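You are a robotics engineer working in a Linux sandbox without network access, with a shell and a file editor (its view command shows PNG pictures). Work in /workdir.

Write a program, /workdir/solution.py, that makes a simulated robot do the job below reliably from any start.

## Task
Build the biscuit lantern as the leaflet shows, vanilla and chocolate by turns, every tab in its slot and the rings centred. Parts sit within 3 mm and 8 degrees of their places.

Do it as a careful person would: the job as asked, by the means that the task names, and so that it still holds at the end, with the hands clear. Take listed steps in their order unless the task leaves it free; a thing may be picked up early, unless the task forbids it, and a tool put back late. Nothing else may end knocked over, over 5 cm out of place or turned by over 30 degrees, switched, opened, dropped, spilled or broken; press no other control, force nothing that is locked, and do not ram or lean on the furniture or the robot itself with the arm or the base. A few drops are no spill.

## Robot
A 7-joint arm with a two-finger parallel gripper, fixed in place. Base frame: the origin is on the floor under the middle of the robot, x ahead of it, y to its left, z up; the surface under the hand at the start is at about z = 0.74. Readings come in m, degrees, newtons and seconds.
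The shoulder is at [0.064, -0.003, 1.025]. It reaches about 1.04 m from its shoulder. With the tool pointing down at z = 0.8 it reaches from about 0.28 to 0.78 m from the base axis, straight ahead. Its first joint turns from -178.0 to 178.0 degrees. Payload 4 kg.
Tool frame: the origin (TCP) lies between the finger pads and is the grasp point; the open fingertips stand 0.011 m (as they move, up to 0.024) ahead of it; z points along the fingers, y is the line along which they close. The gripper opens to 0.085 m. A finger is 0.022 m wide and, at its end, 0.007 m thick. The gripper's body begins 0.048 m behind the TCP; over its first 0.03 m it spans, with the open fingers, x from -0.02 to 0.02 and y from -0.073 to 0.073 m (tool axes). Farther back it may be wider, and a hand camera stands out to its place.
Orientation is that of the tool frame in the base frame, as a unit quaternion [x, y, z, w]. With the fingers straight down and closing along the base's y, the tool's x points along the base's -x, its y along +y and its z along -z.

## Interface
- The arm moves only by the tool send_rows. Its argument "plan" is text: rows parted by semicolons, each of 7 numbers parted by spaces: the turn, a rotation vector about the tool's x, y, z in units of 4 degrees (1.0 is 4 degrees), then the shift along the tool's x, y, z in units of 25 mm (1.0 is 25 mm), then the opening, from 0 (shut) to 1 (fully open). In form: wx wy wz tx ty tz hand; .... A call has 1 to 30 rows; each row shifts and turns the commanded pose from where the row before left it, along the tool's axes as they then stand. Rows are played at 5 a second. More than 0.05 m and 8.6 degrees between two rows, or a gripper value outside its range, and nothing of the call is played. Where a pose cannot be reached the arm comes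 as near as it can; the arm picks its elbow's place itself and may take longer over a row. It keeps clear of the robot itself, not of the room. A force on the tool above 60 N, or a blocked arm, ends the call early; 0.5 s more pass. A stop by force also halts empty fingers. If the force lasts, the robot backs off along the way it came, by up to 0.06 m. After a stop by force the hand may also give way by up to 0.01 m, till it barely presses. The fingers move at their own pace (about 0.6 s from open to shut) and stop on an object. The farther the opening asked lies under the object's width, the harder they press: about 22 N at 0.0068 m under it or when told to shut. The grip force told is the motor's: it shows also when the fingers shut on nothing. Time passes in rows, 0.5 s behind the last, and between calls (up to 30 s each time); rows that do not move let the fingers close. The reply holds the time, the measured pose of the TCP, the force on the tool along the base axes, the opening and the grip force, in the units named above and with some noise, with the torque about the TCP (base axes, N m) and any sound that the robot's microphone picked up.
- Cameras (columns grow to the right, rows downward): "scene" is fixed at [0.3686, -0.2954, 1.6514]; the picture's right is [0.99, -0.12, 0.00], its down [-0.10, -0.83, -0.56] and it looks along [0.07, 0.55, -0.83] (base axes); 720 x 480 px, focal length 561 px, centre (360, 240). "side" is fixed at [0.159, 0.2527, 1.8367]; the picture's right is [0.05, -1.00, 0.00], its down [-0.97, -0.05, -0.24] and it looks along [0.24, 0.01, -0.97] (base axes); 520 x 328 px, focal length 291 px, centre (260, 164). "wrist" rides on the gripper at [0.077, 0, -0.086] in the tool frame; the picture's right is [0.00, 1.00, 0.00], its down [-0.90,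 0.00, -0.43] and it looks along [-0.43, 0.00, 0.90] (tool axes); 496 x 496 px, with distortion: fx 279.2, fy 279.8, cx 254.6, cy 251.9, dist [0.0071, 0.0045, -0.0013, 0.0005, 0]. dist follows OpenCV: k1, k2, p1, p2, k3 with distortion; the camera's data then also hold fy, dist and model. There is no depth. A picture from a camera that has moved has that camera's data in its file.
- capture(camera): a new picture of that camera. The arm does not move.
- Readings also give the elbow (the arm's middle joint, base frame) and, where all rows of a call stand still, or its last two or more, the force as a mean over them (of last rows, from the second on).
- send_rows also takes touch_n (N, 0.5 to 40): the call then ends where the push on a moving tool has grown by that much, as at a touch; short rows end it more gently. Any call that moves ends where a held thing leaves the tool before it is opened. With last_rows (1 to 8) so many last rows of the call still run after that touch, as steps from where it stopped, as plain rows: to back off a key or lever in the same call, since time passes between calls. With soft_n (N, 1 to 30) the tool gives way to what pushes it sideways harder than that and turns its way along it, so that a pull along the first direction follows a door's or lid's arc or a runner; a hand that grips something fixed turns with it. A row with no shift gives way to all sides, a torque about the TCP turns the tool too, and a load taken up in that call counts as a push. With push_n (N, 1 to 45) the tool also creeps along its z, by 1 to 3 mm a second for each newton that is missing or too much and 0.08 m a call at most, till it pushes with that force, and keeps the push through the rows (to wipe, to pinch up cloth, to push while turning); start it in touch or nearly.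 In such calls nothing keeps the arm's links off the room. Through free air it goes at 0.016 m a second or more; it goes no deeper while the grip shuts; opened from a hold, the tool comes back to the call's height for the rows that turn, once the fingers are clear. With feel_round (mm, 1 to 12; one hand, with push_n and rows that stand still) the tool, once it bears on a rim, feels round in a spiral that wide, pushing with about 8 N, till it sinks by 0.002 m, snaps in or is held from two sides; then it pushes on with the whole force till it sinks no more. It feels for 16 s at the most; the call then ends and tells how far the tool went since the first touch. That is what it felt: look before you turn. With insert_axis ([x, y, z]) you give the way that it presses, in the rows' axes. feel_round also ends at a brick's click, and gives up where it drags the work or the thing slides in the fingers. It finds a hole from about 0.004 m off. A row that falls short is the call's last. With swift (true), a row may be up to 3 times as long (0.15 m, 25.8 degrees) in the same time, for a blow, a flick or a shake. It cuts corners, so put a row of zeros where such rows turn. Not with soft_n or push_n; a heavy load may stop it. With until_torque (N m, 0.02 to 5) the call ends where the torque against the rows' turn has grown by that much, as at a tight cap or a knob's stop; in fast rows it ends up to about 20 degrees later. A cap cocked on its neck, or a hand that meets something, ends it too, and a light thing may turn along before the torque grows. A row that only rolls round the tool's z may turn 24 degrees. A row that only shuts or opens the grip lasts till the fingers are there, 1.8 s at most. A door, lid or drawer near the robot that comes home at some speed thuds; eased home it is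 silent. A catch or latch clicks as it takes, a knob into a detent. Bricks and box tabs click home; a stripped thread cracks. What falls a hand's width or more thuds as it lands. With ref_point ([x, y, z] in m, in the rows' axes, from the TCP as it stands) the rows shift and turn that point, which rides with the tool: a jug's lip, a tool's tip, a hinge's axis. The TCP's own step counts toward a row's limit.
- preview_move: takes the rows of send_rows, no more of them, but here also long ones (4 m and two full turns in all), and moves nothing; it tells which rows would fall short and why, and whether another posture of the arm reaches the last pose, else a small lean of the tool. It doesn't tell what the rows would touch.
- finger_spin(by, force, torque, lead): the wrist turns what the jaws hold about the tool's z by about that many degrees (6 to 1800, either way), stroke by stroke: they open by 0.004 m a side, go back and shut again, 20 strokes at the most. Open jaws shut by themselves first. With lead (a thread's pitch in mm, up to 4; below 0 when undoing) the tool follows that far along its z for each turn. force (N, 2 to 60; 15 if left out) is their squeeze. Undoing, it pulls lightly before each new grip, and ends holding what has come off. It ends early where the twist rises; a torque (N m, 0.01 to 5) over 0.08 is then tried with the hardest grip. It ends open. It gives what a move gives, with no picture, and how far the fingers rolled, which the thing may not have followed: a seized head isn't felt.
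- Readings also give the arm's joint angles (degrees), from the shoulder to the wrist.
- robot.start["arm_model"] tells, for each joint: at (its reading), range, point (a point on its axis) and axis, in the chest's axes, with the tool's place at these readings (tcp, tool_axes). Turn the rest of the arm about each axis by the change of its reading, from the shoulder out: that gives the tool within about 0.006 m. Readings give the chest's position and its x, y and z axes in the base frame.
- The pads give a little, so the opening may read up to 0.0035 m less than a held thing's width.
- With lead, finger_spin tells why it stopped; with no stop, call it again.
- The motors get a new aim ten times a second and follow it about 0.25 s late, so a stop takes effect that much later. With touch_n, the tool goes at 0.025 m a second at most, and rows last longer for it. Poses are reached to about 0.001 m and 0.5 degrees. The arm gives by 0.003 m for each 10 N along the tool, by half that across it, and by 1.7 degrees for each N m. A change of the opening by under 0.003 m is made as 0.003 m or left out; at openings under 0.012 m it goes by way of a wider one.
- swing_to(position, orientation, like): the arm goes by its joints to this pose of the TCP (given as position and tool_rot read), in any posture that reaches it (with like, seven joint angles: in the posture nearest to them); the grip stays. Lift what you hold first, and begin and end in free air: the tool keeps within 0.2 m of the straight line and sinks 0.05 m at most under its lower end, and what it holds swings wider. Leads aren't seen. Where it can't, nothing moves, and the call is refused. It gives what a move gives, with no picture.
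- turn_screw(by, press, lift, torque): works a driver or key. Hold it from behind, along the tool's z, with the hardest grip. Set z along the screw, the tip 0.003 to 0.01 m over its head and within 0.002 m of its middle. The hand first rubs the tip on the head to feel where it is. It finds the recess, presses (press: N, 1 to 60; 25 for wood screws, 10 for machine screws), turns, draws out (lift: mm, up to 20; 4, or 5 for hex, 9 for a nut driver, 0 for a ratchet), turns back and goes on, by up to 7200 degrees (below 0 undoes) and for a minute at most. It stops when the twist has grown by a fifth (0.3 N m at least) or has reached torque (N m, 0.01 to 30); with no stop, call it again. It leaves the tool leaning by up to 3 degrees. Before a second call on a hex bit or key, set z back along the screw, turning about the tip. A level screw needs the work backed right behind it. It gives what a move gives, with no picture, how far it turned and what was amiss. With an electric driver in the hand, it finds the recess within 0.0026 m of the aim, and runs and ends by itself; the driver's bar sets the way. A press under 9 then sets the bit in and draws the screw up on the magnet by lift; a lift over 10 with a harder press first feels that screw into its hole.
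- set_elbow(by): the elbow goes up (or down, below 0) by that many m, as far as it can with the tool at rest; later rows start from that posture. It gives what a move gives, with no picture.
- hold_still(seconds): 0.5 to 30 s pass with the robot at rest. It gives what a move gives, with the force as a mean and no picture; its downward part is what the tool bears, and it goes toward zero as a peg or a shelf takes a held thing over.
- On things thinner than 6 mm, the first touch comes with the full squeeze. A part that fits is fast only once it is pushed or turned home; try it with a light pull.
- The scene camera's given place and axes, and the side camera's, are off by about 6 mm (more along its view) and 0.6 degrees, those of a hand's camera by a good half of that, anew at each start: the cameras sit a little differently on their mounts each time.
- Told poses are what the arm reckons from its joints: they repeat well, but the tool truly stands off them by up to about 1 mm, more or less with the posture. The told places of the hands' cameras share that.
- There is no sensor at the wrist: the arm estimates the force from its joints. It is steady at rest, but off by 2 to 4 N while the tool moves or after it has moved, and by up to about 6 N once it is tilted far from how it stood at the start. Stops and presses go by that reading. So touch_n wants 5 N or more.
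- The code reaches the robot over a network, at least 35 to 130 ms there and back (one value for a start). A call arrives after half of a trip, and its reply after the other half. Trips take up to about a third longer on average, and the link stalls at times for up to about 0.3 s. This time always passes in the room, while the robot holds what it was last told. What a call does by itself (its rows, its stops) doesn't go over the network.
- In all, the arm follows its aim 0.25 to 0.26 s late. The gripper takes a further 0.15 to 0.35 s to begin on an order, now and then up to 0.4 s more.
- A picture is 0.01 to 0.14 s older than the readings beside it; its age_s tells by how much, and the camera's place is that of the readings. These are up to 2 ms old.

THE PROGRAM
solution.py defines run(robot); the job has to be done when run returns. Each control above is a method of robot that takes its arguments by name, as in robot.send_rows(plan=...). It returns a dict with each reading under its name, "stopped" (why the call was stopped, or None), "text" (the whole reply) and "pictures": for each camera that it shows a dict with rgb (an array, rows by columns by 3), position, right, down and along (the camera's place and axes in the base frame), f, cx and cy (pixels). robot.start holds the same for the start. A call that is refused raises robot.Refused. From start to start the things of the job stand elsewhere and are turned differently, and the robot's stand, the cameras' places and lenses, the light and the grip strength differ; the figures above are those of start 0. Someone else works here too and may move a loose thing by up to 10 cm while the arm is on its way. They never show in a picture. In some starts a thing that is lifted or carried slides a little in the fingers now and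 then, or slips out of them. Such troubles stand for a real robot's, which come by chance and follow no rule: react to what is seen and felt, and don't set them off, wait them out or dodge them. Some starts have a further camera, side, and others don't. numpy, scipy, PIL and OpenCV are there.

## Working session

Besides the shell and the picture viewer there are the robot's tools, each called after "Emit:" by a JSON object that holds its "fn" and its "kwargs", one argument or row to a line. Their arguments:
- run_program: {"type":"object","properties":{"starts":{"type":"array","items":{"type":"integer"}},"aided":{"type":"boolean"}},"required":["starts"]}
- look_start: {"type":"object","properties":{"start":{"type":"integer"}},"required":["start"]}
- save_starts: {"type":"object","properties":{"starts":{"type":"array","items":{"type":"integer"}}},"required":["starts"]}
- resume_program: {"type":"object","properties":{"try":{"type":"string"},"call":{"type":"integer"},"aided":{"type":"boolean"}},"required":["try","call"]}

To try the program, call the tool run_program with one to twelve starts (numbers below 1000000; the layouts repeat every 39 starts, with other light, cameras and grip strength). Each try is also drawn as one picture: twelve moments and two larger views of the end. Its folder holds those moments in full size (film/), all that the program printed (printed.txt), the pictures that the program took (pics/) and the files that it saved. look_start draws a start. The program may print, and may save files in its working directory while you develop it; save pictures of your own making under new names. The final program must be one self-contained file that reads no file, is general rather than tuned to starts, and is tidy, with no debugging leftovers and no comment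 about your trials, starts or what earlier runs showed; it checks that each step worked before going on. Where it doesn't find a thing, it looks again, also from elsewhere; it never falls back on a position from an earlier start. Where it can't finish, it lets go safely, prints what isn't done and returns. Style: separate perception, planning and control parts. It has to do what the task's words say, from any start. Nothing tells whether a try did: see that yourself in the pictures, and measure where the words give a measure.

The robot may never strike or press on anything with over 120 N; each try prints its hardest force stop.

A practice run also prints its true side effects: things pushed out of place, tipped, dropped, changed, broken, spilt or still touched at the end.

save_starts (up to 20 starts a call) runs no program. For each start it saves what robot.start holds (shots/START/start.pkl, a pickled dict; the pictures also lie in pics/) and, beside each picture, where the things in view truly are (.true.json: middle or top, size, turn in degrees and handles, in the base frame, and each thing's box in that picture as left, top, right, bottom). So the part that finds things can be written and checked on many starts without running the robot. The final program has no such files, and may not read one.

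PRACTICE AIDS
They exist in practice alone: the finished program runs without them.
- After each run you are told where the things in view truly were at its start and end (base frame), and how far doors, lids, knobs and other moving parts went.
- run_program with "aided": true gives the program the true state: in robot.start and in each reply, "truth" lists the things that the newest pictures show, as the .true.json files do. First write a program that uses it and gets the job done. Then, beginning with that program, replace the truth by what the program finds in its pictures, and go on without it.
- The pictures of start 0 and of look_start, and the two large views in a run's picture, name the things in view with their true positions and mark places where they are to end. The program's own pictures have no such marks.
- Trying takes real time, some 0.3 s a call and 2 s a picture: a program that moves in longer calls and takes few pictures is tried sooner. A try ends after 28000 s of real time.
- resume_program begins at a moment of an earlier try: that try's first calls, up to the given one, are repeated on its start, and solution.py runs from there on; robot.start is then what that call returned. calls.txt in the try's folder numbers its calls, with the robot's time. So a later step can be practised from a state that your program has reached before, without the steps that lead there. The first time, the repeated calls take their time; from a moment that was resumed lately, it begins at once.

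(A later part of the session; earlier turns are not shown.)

```bash
cd /workdir && cat src/e*.py
```

```text
# ======================================================================================================================
# Perception: finding things
# ======================================================================================================================

SURE, LIKELY, FAINT = 0.6, 0.43, 0.33
ROBOT_RADIUS = 0.17
DENT = 0.3 * MM
SLIDE = np.array([4 * MM, 6 * MM, 9])


class Thing:
    """A thing of some kind, its pose where that is known, and other spots at which it may be."""

    def __init__(self, kind, pose=None):
        self.kind = kind
        self.shape = kind.shape
        self.pose = pose
        self.leads = []

    @property
    def middle(self):
        return carry(self.pose, self.shape.middle)

    @property
    def foot(self):
        return carry(self.pose, self.shape.corners)[:, 2].min()

    def lose(self, spot):
        """Forgets the pose; the thing is likeliest to be near this spot."""
        self.pose = None
        self.leads.insert(0, np.array(spot))

    def adopt(self, found):
        """Takes the likeliest of some (confidence, pose) pairs as the pose, and the next ones as leads."""
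        found = sorted(found, key=lambda lead: -lead[0])
        if found and found[0][0] > LIKELY:
            self.pose = found.pop(0)[1]
        self.leads = [carry(pose, self.shape.middle) for confidence, pose in found[:2] if confidence > FAINT]


class Evidence:
    """Where some views show a kind's colours that no known thing accounts for."""

    def __init__(self, kind, views, known):
        self.kind = kind
        self.views = views
        self.maps = []
        for view in views:
            free = np.ones(view.rgb.shape[:2], np.float32)
            for thing in known:
                if thing.shape.colour:
                    coloured = view.tinted(thing.kind.colours) if thing.kind is not LEAFLET else 1
                    free *= 1 - coloured * cv2.dilate(view.silhouette(thing.shape, thing.pose), np.ones((7, 7)))
            for shape, pose in view.hand():
                free *= 1 - cv2.dilate(view.silhouette(shape, pose), np.ones((9, 9)))
            free[[0, -1]] = free[:, [0, -1]] = 0
            self.maps.append({colour: np.dstack([view.colours[colour] * free, free]) for colour in kind.colours})

    def share(self, colour, points):
        """For groups of points (last but one axis), the share that falls on the colour, over all views."""
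        total = np.zeros(points.shape[:-2] + (2,))
        for view, maps in zip(self.views, self.maps):
            back = inverse(view.pose)
            ahead = carry(back, points[..., 0, :])
            near = (ahead[..., 2] > 0.03) & view.shows(view.pixels(ahead), -150)
            if near.any():
                total[near] += sample(maps[colour], view.pixels(carry(back, points[near]))).mean(-2)
        return total[..., 0] / (total[..., 1] + 0.15 * len(self.views) ** 0.7)

    def score(self, poses):
        """How well the kind lies on its colours at each of these poses."""
        poses = np.asarray(poses)
        shares = [self.share(colour, np.einsum("nij,mj->nmi", poses[:, :3, :3], points) + poses[:, None, :3, 3])
                  for colour, points in self.kind.probes]
        return np.average(shares, 0, [len(points) for _, points in self.kind.probes])

    def seeds(self, colour, radius, levels, around, within):
        """The likeliest spots for a patch of this colour and size, near a point and at these heights."""
        cell = max(3 * MM, radius / 12)
        steps = np.arange(-within, within, cell)
        grid = np.stack(np.meshgrid(steps, steps, indexing="ij"), -1) + around[:2]
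        size = int(radius / cell) | 1
        found = []
        for z in levels:
            spots = np.dstack([grid, np.full(grid.shape[:2], z)])
            share = self.share(colour, spots[:, :, None]) ** 2
            share = cv2.GaussianBlur(share, (0, 0), size / 2) - cv2.GaussianBlur(share, (0, 0), size * 1.2)
            peaks = (share == cv2.dilate(share, np.ones((2 * size + 1,) * 2))) & (share > 0.01)
            peaks &= (np.hypot(*np.meshgrid(steps, steps)) < within) & (np.linalg.norm(grid, axis=2) > ROBOT_RADIUS)
            found += zip(share[peaks], spots[peaks])
        seeds = []
        for _, spot in sorted(found, key=lambda peak: -peak[0]):
            if all(np.linalg.norm(spot - seed) > radius for seed in seeds):
                seeds.append(spot)
        return seeds[:5]

    def breadth(self, axes, spot):
        """How broadly the kind, turned in each of these ways, faces the cameras: 1 at its broadest."""
        thinness = np.linalg.inv(np.cov(self.kind.shape.skin.T))
        sights = unit([view.pose[:3, 3] - spot for view in self.views if view.shows(view.project(spot), -150)] or [UP]) @ axes
        return np.sqrt((sights @ thinness * sights).sum(2) / np.linalg.eigvalsh(thinness).max()).mean(1)

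    def swarm(self, seed, rest, floors, rng):
        """Good poses near the seed, as (merit, pose), the best first.

        The kind rests in one way on one of the floors or, with no rest given, lies in any way. Each of many guesses climbs
        by random steps, and the worst drop out on the way.
        """
        shape, brood = self.kind.shape, 12
        if rest is None:
            axes, freedom = Rotation.random(600, rng).as_matrix(), np.ones(6)
            middles = np.tile(seed, (len(axes), 1))
        else:
            places = list(itertools.product(range(0, 360, 20), floors))
            axes = np.array([(turn(z=yaw) @ rest)[:3, :3] for yaw, _ in places])
            middles = np.array([(*seed[:2], floor - ((shape.corners - shape.middle) @ rest[2, :3]).min()) for _, floor in places])
            freedom = np.array([1, 1, 0, 0, 0, 1.0])
        for step in np.geomspace(0.3, 0.015, 9):
            change = rng.normal(0, step, (len(axes), brood, 6)) * freedom
            change[:, 0] = 0
            turns = Rotation.from_rotvec(change[..., 3:].reshape(-1, 3) * min(1.5, 0.2 / step)).as_matrix()
            axes = turns @ np.repeat(axes, brood, 0)
            middles = (middles[:, None] + change[..., :3] * shape.radius).reshape(-1, 3)
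            poses = np.tile(np.eye(4), (len(axes), 1, 1))
            poses[:, :3, :3], poses[:, :3, 3] = axes, middles - axes @ shape.middle
            merits = self.score(poses) * self.breadth(axes, seed) ** 0.2
            best = merits.reshape(-1, brood).argmax(1) + np.arange(0, len(merits), brood)
            best = best[np.argsort(-merits[best])][:max(4, int(len(best) * 0.65))]
            axes, middles = axes[best], middles[best]
        return list(zip(merits[best], map(self.kind.upright, poses[best])))

    def confidence(self, pose, fit):
        return float(fit.support ** 0.6 * (fit.outline * self.score([pose])[0]) ** 0.2)


def spread(across, up, tilt, yaw):
    """How unsure a pose is, in mm and degrees."""
    return np.array([across * MM, across * MM, up * MM, tilt, tilt, yaw])


class Scene:
    """What is known about the table and the things on it."""

    def __init__(self):
        self.table = 0.74
        self.rng = np.random.default_rng(1)
        self.things = []
        self.base, self.plate, self.rack, self.holder, self.leaflet = map(self.add, (BASE, PLATE, RACK, HOLDER, LEAFLET))
        self.sockets = [self.add(SOCKET) for _ in RACK_PLACES]
        self.racked = [self.add(kind) for kind, _ in RACK_PLACES]
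        self.parts = self.racked + [self.add(kind) for kind in [ROOF, FINIAL, CANDLE, *RINGS]]
        self.beyond = self.add(BEYOND)
        self.lantern = [self.base, self.plate]

    def add(self, kind):
        self.things.append(Thing(kind))
        return self.things[-1]

    def known(self, *but):
        return [thing for thing in self.things if thing.pose is not None and thing not in but]

    def loose(self, kind=None):
        return [part for part in self.parts if part not in self.lantern and kind in (None, part.kind)]

    def blockers(self, view, *but):
        return view.hand() + [(thing.shape, thing.pose) for thing in self.known(self.leaflet, self.beyond, *but)]

    def floors(self, around, within):
        """The levels on which a thing may lie near a point."""
        heights = dict.fromkeys((BASE, ROOF, *RINGS), 0) | dict.fromkeys(WINDOWS.values(), WINDOW_HEIGHT * MM)
        tops = [thing.pose[2, 3] + heights[thing.kind] for thing in self.lantern if thing.kind in heights
                and thing.pose is not None and np.linalg.norm((thing.pose[:3, 3] - around)[:2]) < within + thing.shape.radius]
        floors = [self.table, self.table + TRAY_HEIGHT]
        for top in tops:
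            floors += [top] * all(abs(top - floor) > 3 * MM for floor in floors)
        return floors

    def gaps(self, points, *but):
        """How far each point is from the known things, up to 30 mm."""
        gaps = np.full(len(points), 30 * MM)
        for thing in self.known(*but):
            near = ((points - thing.middle) ** 2).sum(1) < (thing.shape.radius + 30 * MM + thing.kind.berth) ** 2
            if near.any():
                gap = thing.shape.gap(carry(inverse(thing.pose), points[near])) - thing.kind.berth
                gaps[near] = np.minimum(gaps[near], gap)
        return gaps

    # One thing

    def fit(self, thing, pose, views, unsure, reaches):
        """The thing's pose near the given one that agrees best with the views' edges, and that fit."""
        pivot = shift(*thing.shape.middle)
        blockers = [self.blockers(view, thing) for view in views]

        def posed(values):
            return nudged(pose @ pivot, values) @ inverse(pivot)

        fit = align(lambda values: [(view, thing.shape, posed(values), blocked) for view, blocked in zip(views, blockers)],
                    unsure, reaches)
        return posed(fit.values), fit

    def rested(self, thing, pose):
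        """The pose set flat on the floor or in the stand that it nearly rests on, or None where there is none."""
        up = max((pose[:3, :3] @ rest[2, :3] for rest in thing.kind.rests), key=lambda up: up[2])
        pivot = shift(*thing.shape.middle)
        level = nudged(pose @ pivot, np.r_[0, 0, 0, turn_of(turn_onto(up, UP))]) @ inverse(pivot)
        foot = carry(level, thing.shape.corners)[:, 2].min()
        stands = [stand.pose[2, 3] - level[2, 3] for stand in self.sockets + [self.holder]
                  if stand.pose is not None and distance(stand.pose, level) < 10 * MM and tilt_of(level) < 1]
        drop = min(stands or [floor - foot for floor in self.floors(level[:3, 3], 0)], key=abs)
        return raised(level, drop) if angle_between(up, UP) < 10 and (stands or abs(drop) < 5 * MM) else None

    def refine(self, thing, pose, views):
        """The fit of a thing at rest near this pose, or a free fit where that agrees better with the views."""
        free = self.fit(thing, pose, views, spread(6, 4, 10, 12), (8, 5, 3, 2, 2))
        starts = [(self.rested(thing, pose), 4, (8, 5, 3, 2)), (self.rested(thing, free[0]), 2, (4, 2, 2))]
        fits = [self.fit(thing, start, views, spread(across, 0.3, 0.01, 8), reaches)
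                for start, across, reaches in starts if start is not None]
        flat = max(fits, key=lambda fit: fit[1].support + fit[1].key, default=free)
        return flat if flat[1].support + flat[1].key > free[1].support + free[1].key - 0.16 else free

    def search(self, thing, views, around, within, fallen=False):
        """Places where the views may show the thing: a list of (confidence, pose), the best first."""
        if not views:
            return []
        evidence = Evidence(thing.kind, views, self.known(thing))
        floors = self.floors(around, within) if fallen else [self.table + TRAY_HEIGHT, self.table]
        levels = [floor + rise for floor in floors for rise in {5 * MM, np.clip(thing.shape.middle[2], 5 * MM, 35 * MM)}]
        rests = thing.kind.rests + thing.kind.leans + [None] * fallen
        found = []
        for seed in evidence.seeds(thing.shape.colour, thing.shape.radius, levels, around, within):
            guesses = [guess for rest in rests for guess in evidence.swarm(seed, rest, floors, self.rng)]
            guesses.sort(key=lambda guess: -guess[0])
            starts = []
            for merit, pose in guesses:
                if merit > max(0.2, guesses[0][0] - 0.2) and not any(much_alike(thing.kind, pose, other) for other in starts):
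                    starts.append(pose)
            fits = [self.refine(thing, pose, views) for pose in starts[:10 if fallen else 5]]
            found += sorted(((evidence.confidence(*fit), fit[0]) for fit in fits), key=lambda lead: -lead[0])[:1]
        return sorted(found, key=lambda lead: -lead[0])

    def track(self, thing, views):
        """Brings a loose thing's pose up to date from close views. Tells whether the last of them shows it."""
        pose, _ = self.refine(thing, thing.pose, views)
        _, fit = self.fit(thing, pose, views[-1:], spread(0.5, 0.5, 0.5, 0.5), (2,))
        confidence = Evidence(thing.kind, views[-1:], self.known(thing)).confidence(pose, fit)
        shown = fit.support > 0.7 or (fit.support > 0.58 and confidence > LIKELY)
        if shown:
            thing.pose = nearest_alike(thing.kind, pose, thing.pose)
        return shown

    # Groups of things

    def fit_group(self, things, views, unsure, reaches, held=()):
        """The common move that lays some things on the views' edges, and that fit."""
        pivot = frame(things[0].pose[:3, 3])
        blockers = {(view, thing): self.blockers(view, thing) + [(shape, view.tool @ pose) for shape, pose in held]
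                    for view in views for thing in things}

        def move(values):
            return nudged(pivot, values) @ inverse(pivot)

        fit = align(lambda values: [(view, thing.shape, move(values) @ thing.pose, blocked)
                                    for (view, thing), blocked in blockers.items()], unsure, reaches)
        return move(fit.values), fit

    def move_lantern(self, move):
        for thing in self.lantern:
            thing.pose = move @ thing.pose

    def find_base(self, views, around, within):
        """Finds the base, wherever it was before, and moves what stands on it along."""
        evidence = Evidence(BASE, views, [])
        height = self.table + BASE_ABOVE_TABLE
        old = [thing.pose for thing in self.lantern]
        for thing in self.lantern:
            thing.pose = None
        found = []
        for seed in evidence.seeds("chocolate", BASE.shape.radius, [height], around, within):
            guess = evidence.swarm(seed, np.eye(4), [height + BASE.shape.corners[:, 2].min()], self.rng)[0][1]
            pose, fit = self.fit(self.base, guess, views, spread(8, 6, 0.01, 12), (10, 7, 5, 3, 2))
            found.append((evidence.confidence(pose, fit), pose))
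        confidence, pose = max(found, key=lambda lead: lead[0], default=(0, None))
        for thing, before in zip(self.lantern, old):
            thing.pose = before
        if confidence < LIKELY:
            return False
        if old[0] is None:
            self.base.pose = self.plate.pose = pose
        else:
            self.move_lantern(nearest_alike(BASE, pose, old[0]) @ inverse(old[0]))
        return True

    def calibrate(self, camera, views, height_known):
        """Finds where the hand's camera truly sits, and the base with it, from views of the base."""
        told, pose = camera.correction, self.base.pose
        if not height_known:
            pose = raised(pose, self.table + BASE_ABOVE_TABLE - pose[2, 3])

        def subjects(values):
            camera.correction = told @ nudged(np.eye(4), values[:6])
            return [(view, BASE.shape, nudged(pose, values[6:]), self.blockers(view, self.base)) for view in views]

        fit = align(subjects, np.r_[spread(4, 6, 0.5, 0.5), spread(8, 3 if height_known else 0.3, 0.01, 5)], (10, 6, 4, 3, 2, 2))
        self.base.pose = self.plate.pose = subjects(fit.values)[0][2]
        self.table = self.base.pose[2, 3] - BASE_ABOVE_TABLE
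        return fit.support > 0.6

    def find_rack(self, views):
        """Finds the rack by its windows' panes, and notes which of its sockets hold a part."""
        evidence = Evidence(RACK, views, self.lantern)
        guesses = [] if self.rack.pose is None else [self.rack.pose]
        for kind in WINDOWS.values():
            for seed in evidence.seeds(kind.shape.patches[0][0], 15 * MM, [self.table + 60 * MM], self.base.middle, 0.6):
                guesses += [shift(seed[0], seed[1], self.table + place[2, 3]) @ turn(z=yaw) @ inverse(place)
                            for yaw in range(0, 360, 3) for other, place in RACK_PLACES if other is kind]
        if not guesses:
            return False
        guess = guesses[np.argmax(evidence.score(guesses))]
        fit = align(lambda values: [(view, kind.shape, nudged(guess, values) @ place, view.hand())
                                    for view in views for kind, place in RACK_PLACES], spread(8, 0.2, 0.01, 4), (8, 5, 3, 2))
        if fit.support < 0.45:
            return False
        self.rack.pose = self.beyond.pose = nudged(guess, fit.values)
        self.holder.pose = self.rack.pose @ HOLDER_PLACE
        for socket, part, (_, place) in zip(self.sockets, self.racked, RACK_PLACES):
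            socket.pose = self.rack.pose @ place
            if part not in self.lantern:
                part.pose = socket.pose
        return True

    def find_leaflet(self, views):
        """Finds the leaflet, which stands behind the base and faces the front."""
        evidence = Evidence(LEAFLET, views, [])
        behind = frame(np.r_[self.base.pose[:2, 3], self.table], self.rack.pose[:3, :3])
        guesses = [behind @ shift(x, y) @ turn(z=yaw) for x in np.arange(-0.2, 0.2, 0.015)
                   for y in np.arange(0.1, 0.4, 0.015) for yaw in (-10, -5, 0, 5, 10)]
        rims = [evidence.score([guess @ shift(*step) for guess in guesses]) for step in ((0, -0.03), (0.03, 0), (-0.03, 0))]
        guess = guesses[np.argmax(evidence.score(guesses) - 0.15 * np.mean(rims, 0))]
        self.leaflet.pose = self.fit(self.leaflet, guess, views, spread(15, 0.1, 0.01, 5), (25, 15, 8, 4))[0]

    def follow(self, seat, views, held=()):
        """Brings a seat's pose up to date from views of its landmarks. Tells whether they show these."""
        landmarks = [thing for thing in seat.landmarks if thing.pose is not None]
        move, fit = self.fit_group(landmarks, views, spread(1.5, 1, 0.05, 0.7), (5, 3, 2, 2), held)
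        if fit.support < 0.55:
            wide = self.fit_group(landmarks, views, spread(8, 1, 0.05, 5), (20, 12, 7, 4, 2, 2), held)
            move, fit = wide if wide[1].support > fit.support + 0.15 else (move, fit)
        if fit.support < 0.4:
            return False
        if seat.host in self.lantern:
            self.move_lantern(move)
        else:
            seat.host.pose = move @ seat.host.pose
        if seat.guide in landmarks:
            move, fit = self.fit_group([seat.guide], views, spread(1.5, 0.01, 0.01, 0.01), (8, 5, 3, 2), held)
            seat.guide.pose = move @ seat.guide.pose if fit.support > 0.6 else seat.guide.pose
        return True

    def seated(self, part, seat, views, tolerance):
        """Measures a part that should be in its seat. Tells whether it is there; None if the views do not show it."""
        pivot = shift(*part.shape.middle)
        pose, fit = self.fit(part, seat.pose, views, spread(2, 0.3, 0.01, 3), (6, 4, 2, 2))
        free = self.fit(part, seat.pose, views, spread(2, 2, 4, 4), (8, 5, 3, 2, 2))
        if max(free[1].support, fit.support) < 0.6:
            free = self.fit(part, seat.pose, views, spread(5, 4, 8, 8), (20, 12, 8, 5, 3, 2, 2))
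        if free[1].support + free[1].key > fit.support + fit.key + 0.16:
            pose, fit = free
        if fit.support < 0.55:
            return None
        error = difference(pose @ pivot, seat.pose @ pivot)
        is_round = len(part.kind.alike) > 6
        angle = np.linalg.norm(error[3:5] if is_round else error[3:])
        there = np.linalg.norm(error[:2]) < tolerance and abs(error[2]) < 2.5 * MM and angle < 6
        part.pose = frame(np.r_[pose[:2, 3], seat.pose[2, 3]], seat.pose[:3, :3]) if there and is_round else pose
        return bool(there)

    def covered(self, part):
        """Whether another part rests on this ring."""
        return part.kind in RINGS and any(0.5 < (other.middle - part.middle)[2] / (RING_THICKNESS * MM) < 2.5
                                          and np.linalg.norm((other.middle - part.middle)[:2]) < 12 * MM
                                          for other in self.known(part))

    # A part in the hand

    def fit_held(self, thing, in_hand, width, view):
        """The pose of a held part in the tool's axes, and that fit. The pads dent it; it can slide and turn between them."""
        blockers = self.blockers(view, thing) + [(PADS_SHADE, view.tool)] * (thing.kind is FINIAL and width < 10 * MM)
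        askew = 0.7 if thing.kind.brittle and thing.kind is not ROOF else 2.0

        def fit_in_hand(posed, unsure, reaches):
            return align(lambda values: [(view, thing.shape, view.tool @ posed(values), blockers)], unsure, reaches)

        def refined(start):
            def dented(values):
                return nudged(np.eye(4), values) @ np.diag([1, 1 - (DENT + values[6]) / width, 1, 1]) @ start

            fit = fit_in_hand(dented, (1.5 * MM, 0.6 * MM, 1.5 * MM, askew, 1.5, askew, 0.6 * MM), (5, 3, 2, 2))
            return nudged(np.eye(4), fit.values) @ start, dented(fit.values), fit

        def slide(along, down, twist):
            return shift(along, 0, down) @ turn(y=twist)

        def slid(start, reaches):
            fit = fit_in_hand(lambda values: slide(*(start + values)) @ shown, (4 * MM, 4 * MM, 6), reaches)
            total = start + fit.values
            return fit.key + fit.support / 2 - 0.03 * np.sum((total / SLIDE) ** 2), slide(*total)

        pose, shown, fit = refined(in_hand)
        merit, _ = slid(np.zeros(3), (3, 2))
        if merit < 1.27:
            starts = self.rng.normal(0, SLIDE, (40, 3))
            better, change = max((slid(start, (14, 8, 4, 2)) for start in starts), key=lambda found: found[0])
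            if better > merit + 0.08:
                pose, _, fit = refined(change @ pose)
        return pose, fit


def nearest_alike(kind, pose, other):
    """Of the poses in which a thing looks the same, the one that is turned least from `other`."""
    return max((pose @ alike for alike in kind.alike), key=lambda same: np.trace(same[:3, :3].T @ other[:3, :3]))


def much_alike(kind, pose, other, apart=5 * MM, turned=14):
    """Whether a thing lies in nearly the same way at two poses."""
    pivot = shift(*kind.shape.middle)
    change = difference(nearest_alike(kind, pose, other) @ pivot, other @ pivot)
    return np.linalg.norm(change[:3]) < apart and np.linalg.norm(change[3:]) < turned
```

```bash
cd /workdir && cat src/f*.py src/g*.py
```

```text
# ======================================================================================================================
# Planning
# ======================================================================================================================

NEVER = float("inf")
HOVER = 42 * MM


def backed(tool, length):
    return tool @ shift(z=-length)


def pointing_down(position, yaw, tilt=0.0):
    """The tool at this position with its fingers down and its camera looking towards `yaw`."""
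    return frame(position) @ turn(z=yaw) @ turn(y=180 - tilt)


def cheapest(options, bound, rest):
    """The option with the least bound + rest, and that sum. The rest, which is never negative, is slow to reckon."""
    best, least = None, NEVER
    for cost, option in sorted(((bound(option), option) for option in options), key=lambda pair: pair[0]):
        if cost >= least:
            break
        cost += rest(option)
        if cost < least:
            best, least = option, cost
    return best, least


class Kinematics:
    """The arm's postures. The elbow stands above the line from shoulder to wrist, unless it must shun the robot's mast."""

    EASY = np.array([[-150, 150], [-90, 90], [-15, 15], [36, 128], [-70, 70], [28, 100], [-125, 125]])
    LIMIT = np.array([[-172, 172], [-115, 115], [-65, 65], [14, 142], [-125, 125], [10, 113], [-163, 163]])
    MAST = np.array([-0.105, 0.175])

    def __init__(self, start):
        model = start["arm_model"]
        points = np.array(model["point"])
        shoulder = np.r_[points[0, :2], points[1, 2]]
        self.upper, self.fore, self.hand = np.linalg.norm(np.diff([shoulder, points[3], points[5], model["tcp"]], axis=0), axis=1)
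        self.shoulder = shoulder + start["chest position"]

    def elbow(self, reach):
        """The pan and lift (radians) that put the elbow within the forearm's length of the wrist, clear of the mast."""
        along = (reach @ reach + self.upper ** 2 - self.fore ** 2) / (2 * self.upper)
        for pan in np.arctan2(reach[1], reach[0]) - np.radians(np.arange(0, 90, 2)):
            ahead = reach[0] * np.cos(pan) + reach[1] * np.sin(pan)
            lift = np.arctan2(ahead, reach[2]) - np.arccos(min(along / np.hypot(ahead, reach[2]), 1))
            joint = self.upper * np.sin(lift) * np.array([np.cos(pan), np.sin(pan)])
            room = np.linalg.norm(np.linspace(joint, reach[:2], 7) - self.MAST, axis=1).min()
            if pan < np.radians(57) or (pan < np.radians(87) and room > 0.13):
                break
        return pan, lift

    def posture(self, tool):
        reach = tool[:3, 3] - self.hand * tool[:3, 2] - self.shoulder
        pan, lift = np.degrees(self.elbow(reach))
        upper = turn(z=pan) @ turn(y=lift)
        fore = unit(reach @ upper[:3, :3] - self.upper * UP)
        swivel, bend = -bearing(fore), angle_between(fore, UP)
        wrist = (upper @ turn(z=-swivel) @ turn(y=bend))[:3, :3].T @ tool[:3, :3]
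        return np.array([pan, lift, swivel, bend, -bearing(wrist[:, 2]), angle_between(wrist[:, 2], UP), bearing(wrist[2])])

    def tool(self, angles):
        upper = frame(self.shoulder) @ turn(z=angles[0]) @ turn(y=angles[1]) @ shift(z=self.upper) @ turn(z=-angles[2])
        fore = upper @ turn(y=angles[3]) @ shift(z=self.fore) @ turn(z=-angles[4])
        return fore @ turn(y=angles[5]) @ shift(z=self.hand) @ turn(z=180 - angles[6])

    def strain(self, *tools):
        """How near the worst of these poses takes the joints to their limits: 0 when all are at ease."""
        angles = np.array([self.posture(tool) for tool in tools])
        excess = ((angles[..., None] - self.EASY) / (self.LIMIT - self.EASY)).max(-1).clip(0).max(0)
        return NEVER if excess.max() > 1 else 3 * float(excess @ excess)

    def around(self, azimuth, radius, height):
        return np.r_[(self.shoulder + radius * heading(azimuth))[:2], height]

    def azimuth(self, point):
        return bearing(point - self.shoulder)


class Seat:
    """Where a part is to go: a pose on a host, which the camera finds unless it is a bare spot.

    A guide is a loose thing on the host into whose middle the part has to enter.
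    """

    def __init__(self, kind, host, local, guide=None, seen=True):
        self.kind = kind
        self.host = host
        self.local = local
        self.guide = guide
        self.landmarks = [thing for thing in (host, guide) if thing and seen]
        self.part = None

    @property
    def pose(self):
        return self.host.pose @ self.local

    @property
    def mouth(self):
        return frame(self.guide.pose[:3, 3], self.pose[:3, :3]) if self.guide else self.pose


class Move:
    """A way to take a part to a seat: the grip, and which of the part's like turns it is taken and set down in.

    A ring that lies only a little off its seat hops there, with whatever rests on it.
    """

    def __init__(self, part, seat, grip, taken, set_down, cost):
        self.part = part
        self.seat = seat
        self.grip = grip
        self.taken = taken
        self.set_down = set_down
        self.cost = cost
        self.hop = part.kind in RINGS and distance(part.pose, seat.pose) < 10 * MM and tilt_of(part.pose) < 8

    @property
    def pick(self):
        return self.part.pose @ self.taken @ self.grip.tool

    @property
    def goal(self):
        return self.seat.mouth @ self.set_down


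class Planner:
    """Chooses grips, routes and viewpoints that the arm can reach and that keep the hand clear of the known things."""

    def __init__(self, scene, kinematics, eye):
        self.scene = scene
        self.kinematics = kinematics
        self.eye = eye

    def room(self, points, floor, *but):
        return min(self.scene.gaps(points, *but).min(), points[:, 2].min() - floor)

    def crowding(self, tool, opening, floor, part, least=0.8 * MM):
        """The cost of the hand's nearness to other things, at this pose and on the straight way there."""
        points = hand_points(opening)
        room = self.room(carry(tool, points), floor, part)
        if room > least:
            above = [self.room(carry(backed(tool, length), points[::3]), floor, part) for length in (HOVER / 2, HOVER)]
            room = min(room, *above)
        return NEVER if room < least else 4 * max(0.0, 1 - room / (6 * MM)) ** 2 + max(0.0, 1 - room / (15 * MM))

    def hidden(self, tool, points, *but):
        """The share of the points that the known things hide from the hand's camera."""
        eye, hidden = carry(tool, self.eye), np.zeros(len(points), bool)
        for thing in self.scene.known(self.scene.beyond, *but):
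            if np.linalg.norm(thing.middle - points[0]) < thing.shape.radius + 0.1:
                back = inverse(thing.pose)
                hidden |= thing.shape.hides(carry(back, eye), carry(back, points))
        return hidden.mean()

    # Grips

    def reach(self, pick):
        """The cost to the arm of taking something at this pose of the tool."""
        lean = 180 - tilt_of(pick)
        return NEVER if lean > 62 else lean / 50 + self.kinematics.strain(pick, backed(pick, HOVER), raised(pick, HOVER))

    def floor(self, part):
        return np.clip(part.foot - 0.5 * MM, self.scene.table, self.scene.table + TRAY_HEIGHT)

    def take(self, part, grip, failed):
        """The best like turn in which to take the part with this grip, and its cost."""
        def tool(alike):
            return part.pose @ alike @ grip.tool

        def bound(alike):
            pose = tool(alike)
            again = sum(4 * abs(pose[:3, 1] @ other[:3, 1]) ** 8 * (pose[:3, 2] @ other[:3, 2]) ** 8 for other in failed)
            return self.reach(pose) + again

        return cheapest(part.kind.alike, bound,
                        lambda alike: self.crowding(tool(alike), grip.approach_opening, self.floor(part), part))

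    def possible(self, move):
        """Whether the part can still be taken as planned, now that its pose is better known."""
        crowding = self.crowding(move.pick, move.grip.approach_opening, self.floor(move.part), move.part, -MM)
        return crowding + self.reach(move.pick) < NEVER

    def set_down(self, part, seat, held, opening, least=0.8 * MM):
        """The best like turn in which to seat the part, with the tool at `held` in the part's axes, and its cost."""
        rise = self.entry(part, seat.pose)

        def bound(alike):
            pose = seat.pose @ alike @ held
            lean = 180 - tilt_of(pose)
            return NEVER if lean > 65 else lean / 25 + self.kinematics.strain(pose, backed(pose, HOVER), raised(pose, rise))

        def rest(alike):
            pose = seat.pose @ alike @ held
            cost = self.crowding(pose, opening, self.scene.table, part, least)
            lift = part.kind.depth + 3 * MM
            points = carry(raised(seat.pose, lift), part.shape.corners)
            return cost if cost == NEVER else cost + 3 * self.hidden(raised(pose, lift), points, part)

        return cheapest(part.kind.alike, bound, rest)

    def move(self, part, seat, failed=()):
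        """The best way to take the part straight to the seat, or None. `failed` lists tool poses that did not work."""
        def bound(grip):
            return grip.cost + min(180 - tilt_of(seat.pose @ alike @ grip.tool) for alike in part.kind.alike) / 25

        best = None
        for grip in sorted(part.kind.grips, key=bound):
            limit = NEVER if best is None else best.cost
            if bound(grip) >= limit:
                break
            taken, cost = self.take(part, grip, failed)
            if grip.cost + cost < limit:
                set_down, more = self.set_down(part, seat, grip.tool, grip.release_opening)
                if grip.cost + cost + more < limit:
                    best = Move(part, seat, grip, taken, set_down, grip.cost + cost + more)
        if best and best.hop:
            best.set_down = inverse(seat.pose) @ frame(seat.pose[:3, 3], levelled(part.pose @ best.taken)[:3, :3])
        return best

    def stands(self, part, seat):
        """Seats in which the part can wait while the hand changes its grip: where it is but turned, or a free socket."""
        scene, spot = self.scene, Thing(part.kind, shift(*part.middle))
        stands = [Seat(part.kind, spot, turn(z=yaw) @ inverse(spot.pose) @ part.pose, seen=False)
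                  for yaw in (-45, 45, -90, 90, -135, 135, 180) if tilt_of(part.pose) > 60]
        sockets = [scene.holder] if part.kind is FINIAL else scene.sockets if part in scene.racked else []
        yaws = range(0, 180, 30) if part.kind is FINIAL else [0]
        stands += [Seat(part.kind, seat.host, seat.local @ turn(z=yaw), seat.guide) for yaw in yaws[1:]]
        return stands + [Seat(part.kind, socket, turn(z=yaw)) for socket in sockets for yaw in yaws
                         if all(other.pose is None or distance(other.pose, socket.pose) > 20 * MM for other in scene.parts)]

    def detour(self, part, seat, failed):
        """The best move of the part to a stand from which another grip takes it to the seat, or None."""
        lying, moves = part.pose, []
        for stand in self.stands(part, seat):
            if first := self.move(part, stand, failed):
                part.pose = first.goal
                if second := self.move(part, seat):
                    first.cost += second.cost + 1
                    moves.append(first)
                part.pose = lying
        return min(moves, key=lambda move: move.cost, default=None)

    def entry(self, part, goal):
        """How far above its goal a part is clear of everything, so that it can come straight down from there."""
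        points = carry(goal, part.shape.skin[::3])
        rises = np.arange(part.kind.depth + 25 * MM, 0.14, 5 * MM)
        return next((rise for rise in rises if self.scene.gaps(points + rise * UP, part).min() > 14 * MM), rises[-1])

    # Routes

    def perch(self, tool, height):
        """A pose that far above the given one, drawn in and leaning where the arm would not reach otherwise."""
        outward = heading(self.kinematics.azimuth(tool[:3, 3]))
        poses = [nudged(tool, np.r_[height * UP - pull * outward, lean * np.cross(outward, UP)])
                 for pull, lean in ((0, 0), (0.01, 6), (0.02, 12), (0.04, 18), (0.08, 24))]
        return next((pose for pose in poses if self.kinematics.strain(pose) < 5), None)

    def free(self, start, end, points, but):
        """Whether a swing between two postures keeps the points (tool axes) clear, and high over what is not known."""
        ends = [self.kinematics.tool(angles) for angles in (start, end)]
        count = int(max(distance(*ends) / (12 * MM), np.abs(end - start).max() / 4)) + 2
        rooms = [self.scene.gaps(carry(tool, points), *but).min() for tool in ends]
        lows = [carry(tool, points)[:, 2].min() for tool in ends]
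        for share in np.linspace(0, 1, count)[1:-1]:
            tool = self.kinematics.tool(start + share * (end - start))
            moved = carry(tool, points)
            gone = np.array([distance(tool, other) for other in ends])
            if moved[:, 2].min() < min(self.scene.table + 0.09, *(lows + 0.3 * gone - 3 * MM)):
                return False
            if self.scene.gaps(moved, *but).min() < min(16 * MM, *(np.minimum(rooms, 0.7 * np.array(rooms)) + 0.08 * gone - MM)):
                return False
        return True

    def route(self, angles, goal, opening, load=None, in_hand=None):
        """The poses through which to swing to the goal, as low as is clear; None if there is no way."""
        if self.kinematics.strain(goal) == NEVER:
            return None
        points = hand_points(round(opening, 3))[::5]
        if load:
            points = np.vstack([points, carry(in_hand, load.shape.skin[::4])])
        heights = (0, 0.03, 0.06, 0.09, 0.13, 0.18, 0.24)
        ups = [(h, self.perch(self.kinematics.tool(angles), h)) for h in heights[1:]]
        downs = [(h, self.perch(goal, h)) for h in heights[1:]]
        ups = [(0, None, angles)] + [(h + 0.05, pose, self.kinematics.posture(pose)) for h, pose in ups if pose is not None]
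        end = self.kinematics.posture(goal)
        downs = [(0, None, end)] + [(h + 0.05, pose, self.kinematics.posture(pose)) for h, pose in downs if pose is not None]
        free = functools.cache(lambda a, b: a == b or self.free(np.array(a), np.array(b), points, [load]))
        for up, down in sorted(itertools.product(ups, downs), key=lambda pair: pair[0][0] + pair[1][0]):
            first, second, third, last = map(tuple, (angles, up[2], down[2], end))
            if free(first, second) and free(third, last) and free(second, third):
                return [pose for pose in (up[1], down[1], goal) if pose is not None]
        return None

    # Viewpoints

    def open_air(self, tool, opening):
        room = self.room(carry(tool, hand_points(round(opening, 3))[::4]), self.scene.table + 0.04)
        return NEVER if room < 15 * MM else 2 * max(0.0, 1 - room / (30 * MM))

    def fan(self, azimuth, spread_):
        """High poses from which the camera sees the table on both sides of this azimuth, going there and back."""
        azimuths = np.unique(np.clip(azimuth + np.arange(-spread_, spread_ + 1, 27), -120, 92))
        stops = [(a, a + 90) for a in azimuths - 4] + [(a, a - 90) for a in azimuths[::-1] + 4]
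        return [pointing_down(self.kinematics.around(a, 0.52, self.scene.table + 0.32), yaw) for a, yaw in stops]

    def viewpoints(self, target, depth, tilts, angles, opening, *but):
        """One pose for each tilt from which the camera sees the target, each from another side."""
        chosen = []
        for tilt in tilts:
            def bound(tool):
                sight = unit(carry(tool, self.eye) - target)
                alike = sum(5 * np.exp(-(angle_between(sight, carry(other, self.eye) - target) / 22) ** 2)
                            + 2 * np.exp(-(angle_between(tool[:3, 0], other[:3, 0]) / 60) ** 2) for other in chosen)
                return self.kinematics.strain(tool) + alike + np.abs(self.kinematics.posture(tool) - angles).max() / 150

            options = [(pointing_down(target, yaw, tilt + lean) @ shift(-30 * MM, 0, -depth - more), 25 * more + abs(lean) / 8)
                       for yaw in range(0, 360, 20) for more in (0, 0.05, 0.1) for lean in (0, 20, -20, 35, -35)]
            best, _ = cheapest(options, lambda option: bound(option[0]) + option[1],
                               lambda option: self.open_air(option[0], opening) + 4 * self.hidden(option[0], target[None], *but))
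            if best is not None:
                chosen.append(best[0])
                angles = self.kinematics.posture(best[0])
        return chosen

    def lookout(self, pick, opening):
        """A pose behind and beside a grip from which to look at the part before coming near."""
        options = [(pick @ shift(ahead, aside, -back), 40 * abs(back - 0.09) + 20 * abs(abs(aside) - 0.045) + 20 * abs(ahead))
                   for back in (0.06, 0.09, 0.12) for aside in (-0.045, 0.045, -0.02, 0.02, 0) for ahead in (0, 0.03, -0.03)]
        best, _ = cheapest(options, lambda option: option[1] + self.kinematics.strain(option[0]) / 2,
                           lambda option: self.open_air(option[0], opening))
        return backed(pick, HOVER) if best is None else best[0]


# ======================================================================================================================
# Control
# ======================================================================================================================

class Mishap(Exception):
    """A step did not work; another attempt may."""


class Arm:
    """The robot's controls in terms of poses. `aim` is the commanded pose, from which rows count."""

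    ROW_SHIFT = 25 * MM
    ROW_TURN = 4.0
    TOUCH = 6.0
    GENTLE = 7.0

    def __init__(self, robot, kinematics):
        self.robot = robot
        self.kinematics = kinematics
        self.camera = Camera()
        self._read(robot.start)
        self.aim = self.pose
        self.asked = min(self.opening, FULL_OPENING)

    def _read(self, reply):
        self.pose = frame(reply["position"], Rotation.from_quat(reply["tool_rot"]).as_matrix())
        self.angles = np.array(reply["joint angles"], float)
        self.opening = reply["grip_width"]
        self.squeeze = reply["grasp_force"]
        self.stopped = reply["stopped"]

    def _rows(self, goal, step, turn_step=5.0):
        change = difference(goal, self.aim)
        count = int(max(np.linalg.norm(change[:3]) / step, np.linalg.norm(change[3:]) / turn_step)) + 1
        rows = []
        for _ in range(count):
            back = self.aim[:3, :3].T / count
            rows.append(np.r_[back @ change[3:] / self.ROW_TURN, back @ change[:3] / self.ROW_SHIFT])
            self.aim = nudged(self.aim, change / count)
        return rows

    def _send(self, rows, **options):
        """Plays rows, and tells whether they ran to their end."""
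        for first in range(0, len(rows), 30):
            plan = "; ".join(" ".join(f"{value:.5f}" for value in (*row, self.asked / FULL_OPENING))
                             for row in rows[first:first + 30])
            self._read(self.robot.send_rows(plan=plan, **options))
            if self.stopped:
                break
        self._check_aim()
        return not self.stopped

    def _check_aim(self):
        off = difference(self.pose, self.aim)
        if self.stopped or np.linalg.norm(off[:3]) > 2.5 * MM or np.linalg.norm(off[3:]) > 1.5:
            self.aim = self.pose

    def swing(self, goal, halvings=3):
        """Goes to the goal by the joints, in shorter pieces where the robot refuses the whole. Tells whether it arrived."""
        posture = self.kinematics.posture(goal)
        try:
            self._read(self.robot.swing_to(position=goal[:3, 3].tolist(), like=posture.tolist(),
                                           orientation=Rotation.from_matrix(goal[:3, :3]).as_quat().tolist()))
        except self.robot.Refused:
            if not halvings:
                return self.line(goal) and distance(self.pose, goal) < 5 * MM
            halfway = self.kinematics.tool((self.angles + posture) / 2)
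            return self.swing(halfway, halvings - 1) and self.swing(goal, halvings - 1)
        self.aim = goal
        self._check_aim()
        return not self.stopped

    def line(self, goal, step=15 * MM):
        """Goes straight to the goal. Tells whether it arrived."""
        return self._send(self._rows(goal, step) + [np.zeros(6)])

    def feel(self, goal, slow, touch=TOUCH):
        """Goes straight to the goal, slowly over the last stretch, and stops at a touch. Tells whether it arrived."""
        way = difference(goal, self.aim)
        length = np.linalg.norm(way[:3])
        rows = self._rows(nudged(self.aim, way * (1 - slow / length)), 4.5 * MM) if length > slow + 2 * MM else []
        return self._send(rows + self._rows(goal, 1.6 * MM), touch_n=touch)

    def settle(self, goal, gauge, tolerance, aside):
        """Brings the tool to the goal so that the pose `gauge`, which it has there, is met within the tolerances.

        The motors ignore very small steps, so each correction is made on the way back from a short swerve `aside`.
        """
        held = inverse(goal) @ gauge
        self.line(goal)
        for _ in range(6):
            error = gauge[:3, 3] - (self.pose @ held)[:3, 3]
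            if self.stopped or np.linalg.norm(error @ gauge[:3, :2] / tolerance) < 1:
                break
            self.aim = frame(self.aim[:3, 3] + 0.4 * (self.pose[:3, 3] - self.aim[:3, 3]), self.aim[:3, :3])
            target = frame(self.pose[:3, 3] + error, self.aim[:3, :3])
            self._send(self._rows(shift(*aside) @ target, 0.02) + self._rows(target, 0.02) + [np.zeros(6)])
        return not self.stopped

    def grip(self, opening):
        self.asked = opening
        self._send([np.zeros(6)])

    def pinch(self, width, wide, squeeze):
        """Takes a brittle thing of about this width lightly, by closing a hair more each time until the pads press that hard.

        The jaws make no small steps, so each try starts from the opening `wide`.
        """
        widest = 1.02 * width
        steps = np.r_[widest + np.array([1.5, 0.9]) * MM, np.arange(widest + 0.4 * MM, 0.95 * width - 1.7 * MM, -0.2 * MM)]
        for opening in steps[steps < wide - 2.5 * MM]:
            self.grip(wide)
            self.grip(opening)
            if self.squeeze >= squeeze:
                break
        for opening in self.asked + np.arange(1, 5) * 0.25 * MM:
            if self.squeeze <= self.GENTLE or opening > wide - 2.5 * MM:
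                break
            self.grip(wide)
            self.grip(opening)

    def look(self):
        return View(self.robot.capture(camera="wrist")["pictures"]["wrist"], self.camera, self.pose, self.opening)

    def overviews(self):
        """New pictures from the fixed cameras."""
        names = [name for name in self.robot.start["pictures"] if name != "wrist"]
        return [View(self.robot.capture(camera=name)["pictures"][name]) for name in names]
```

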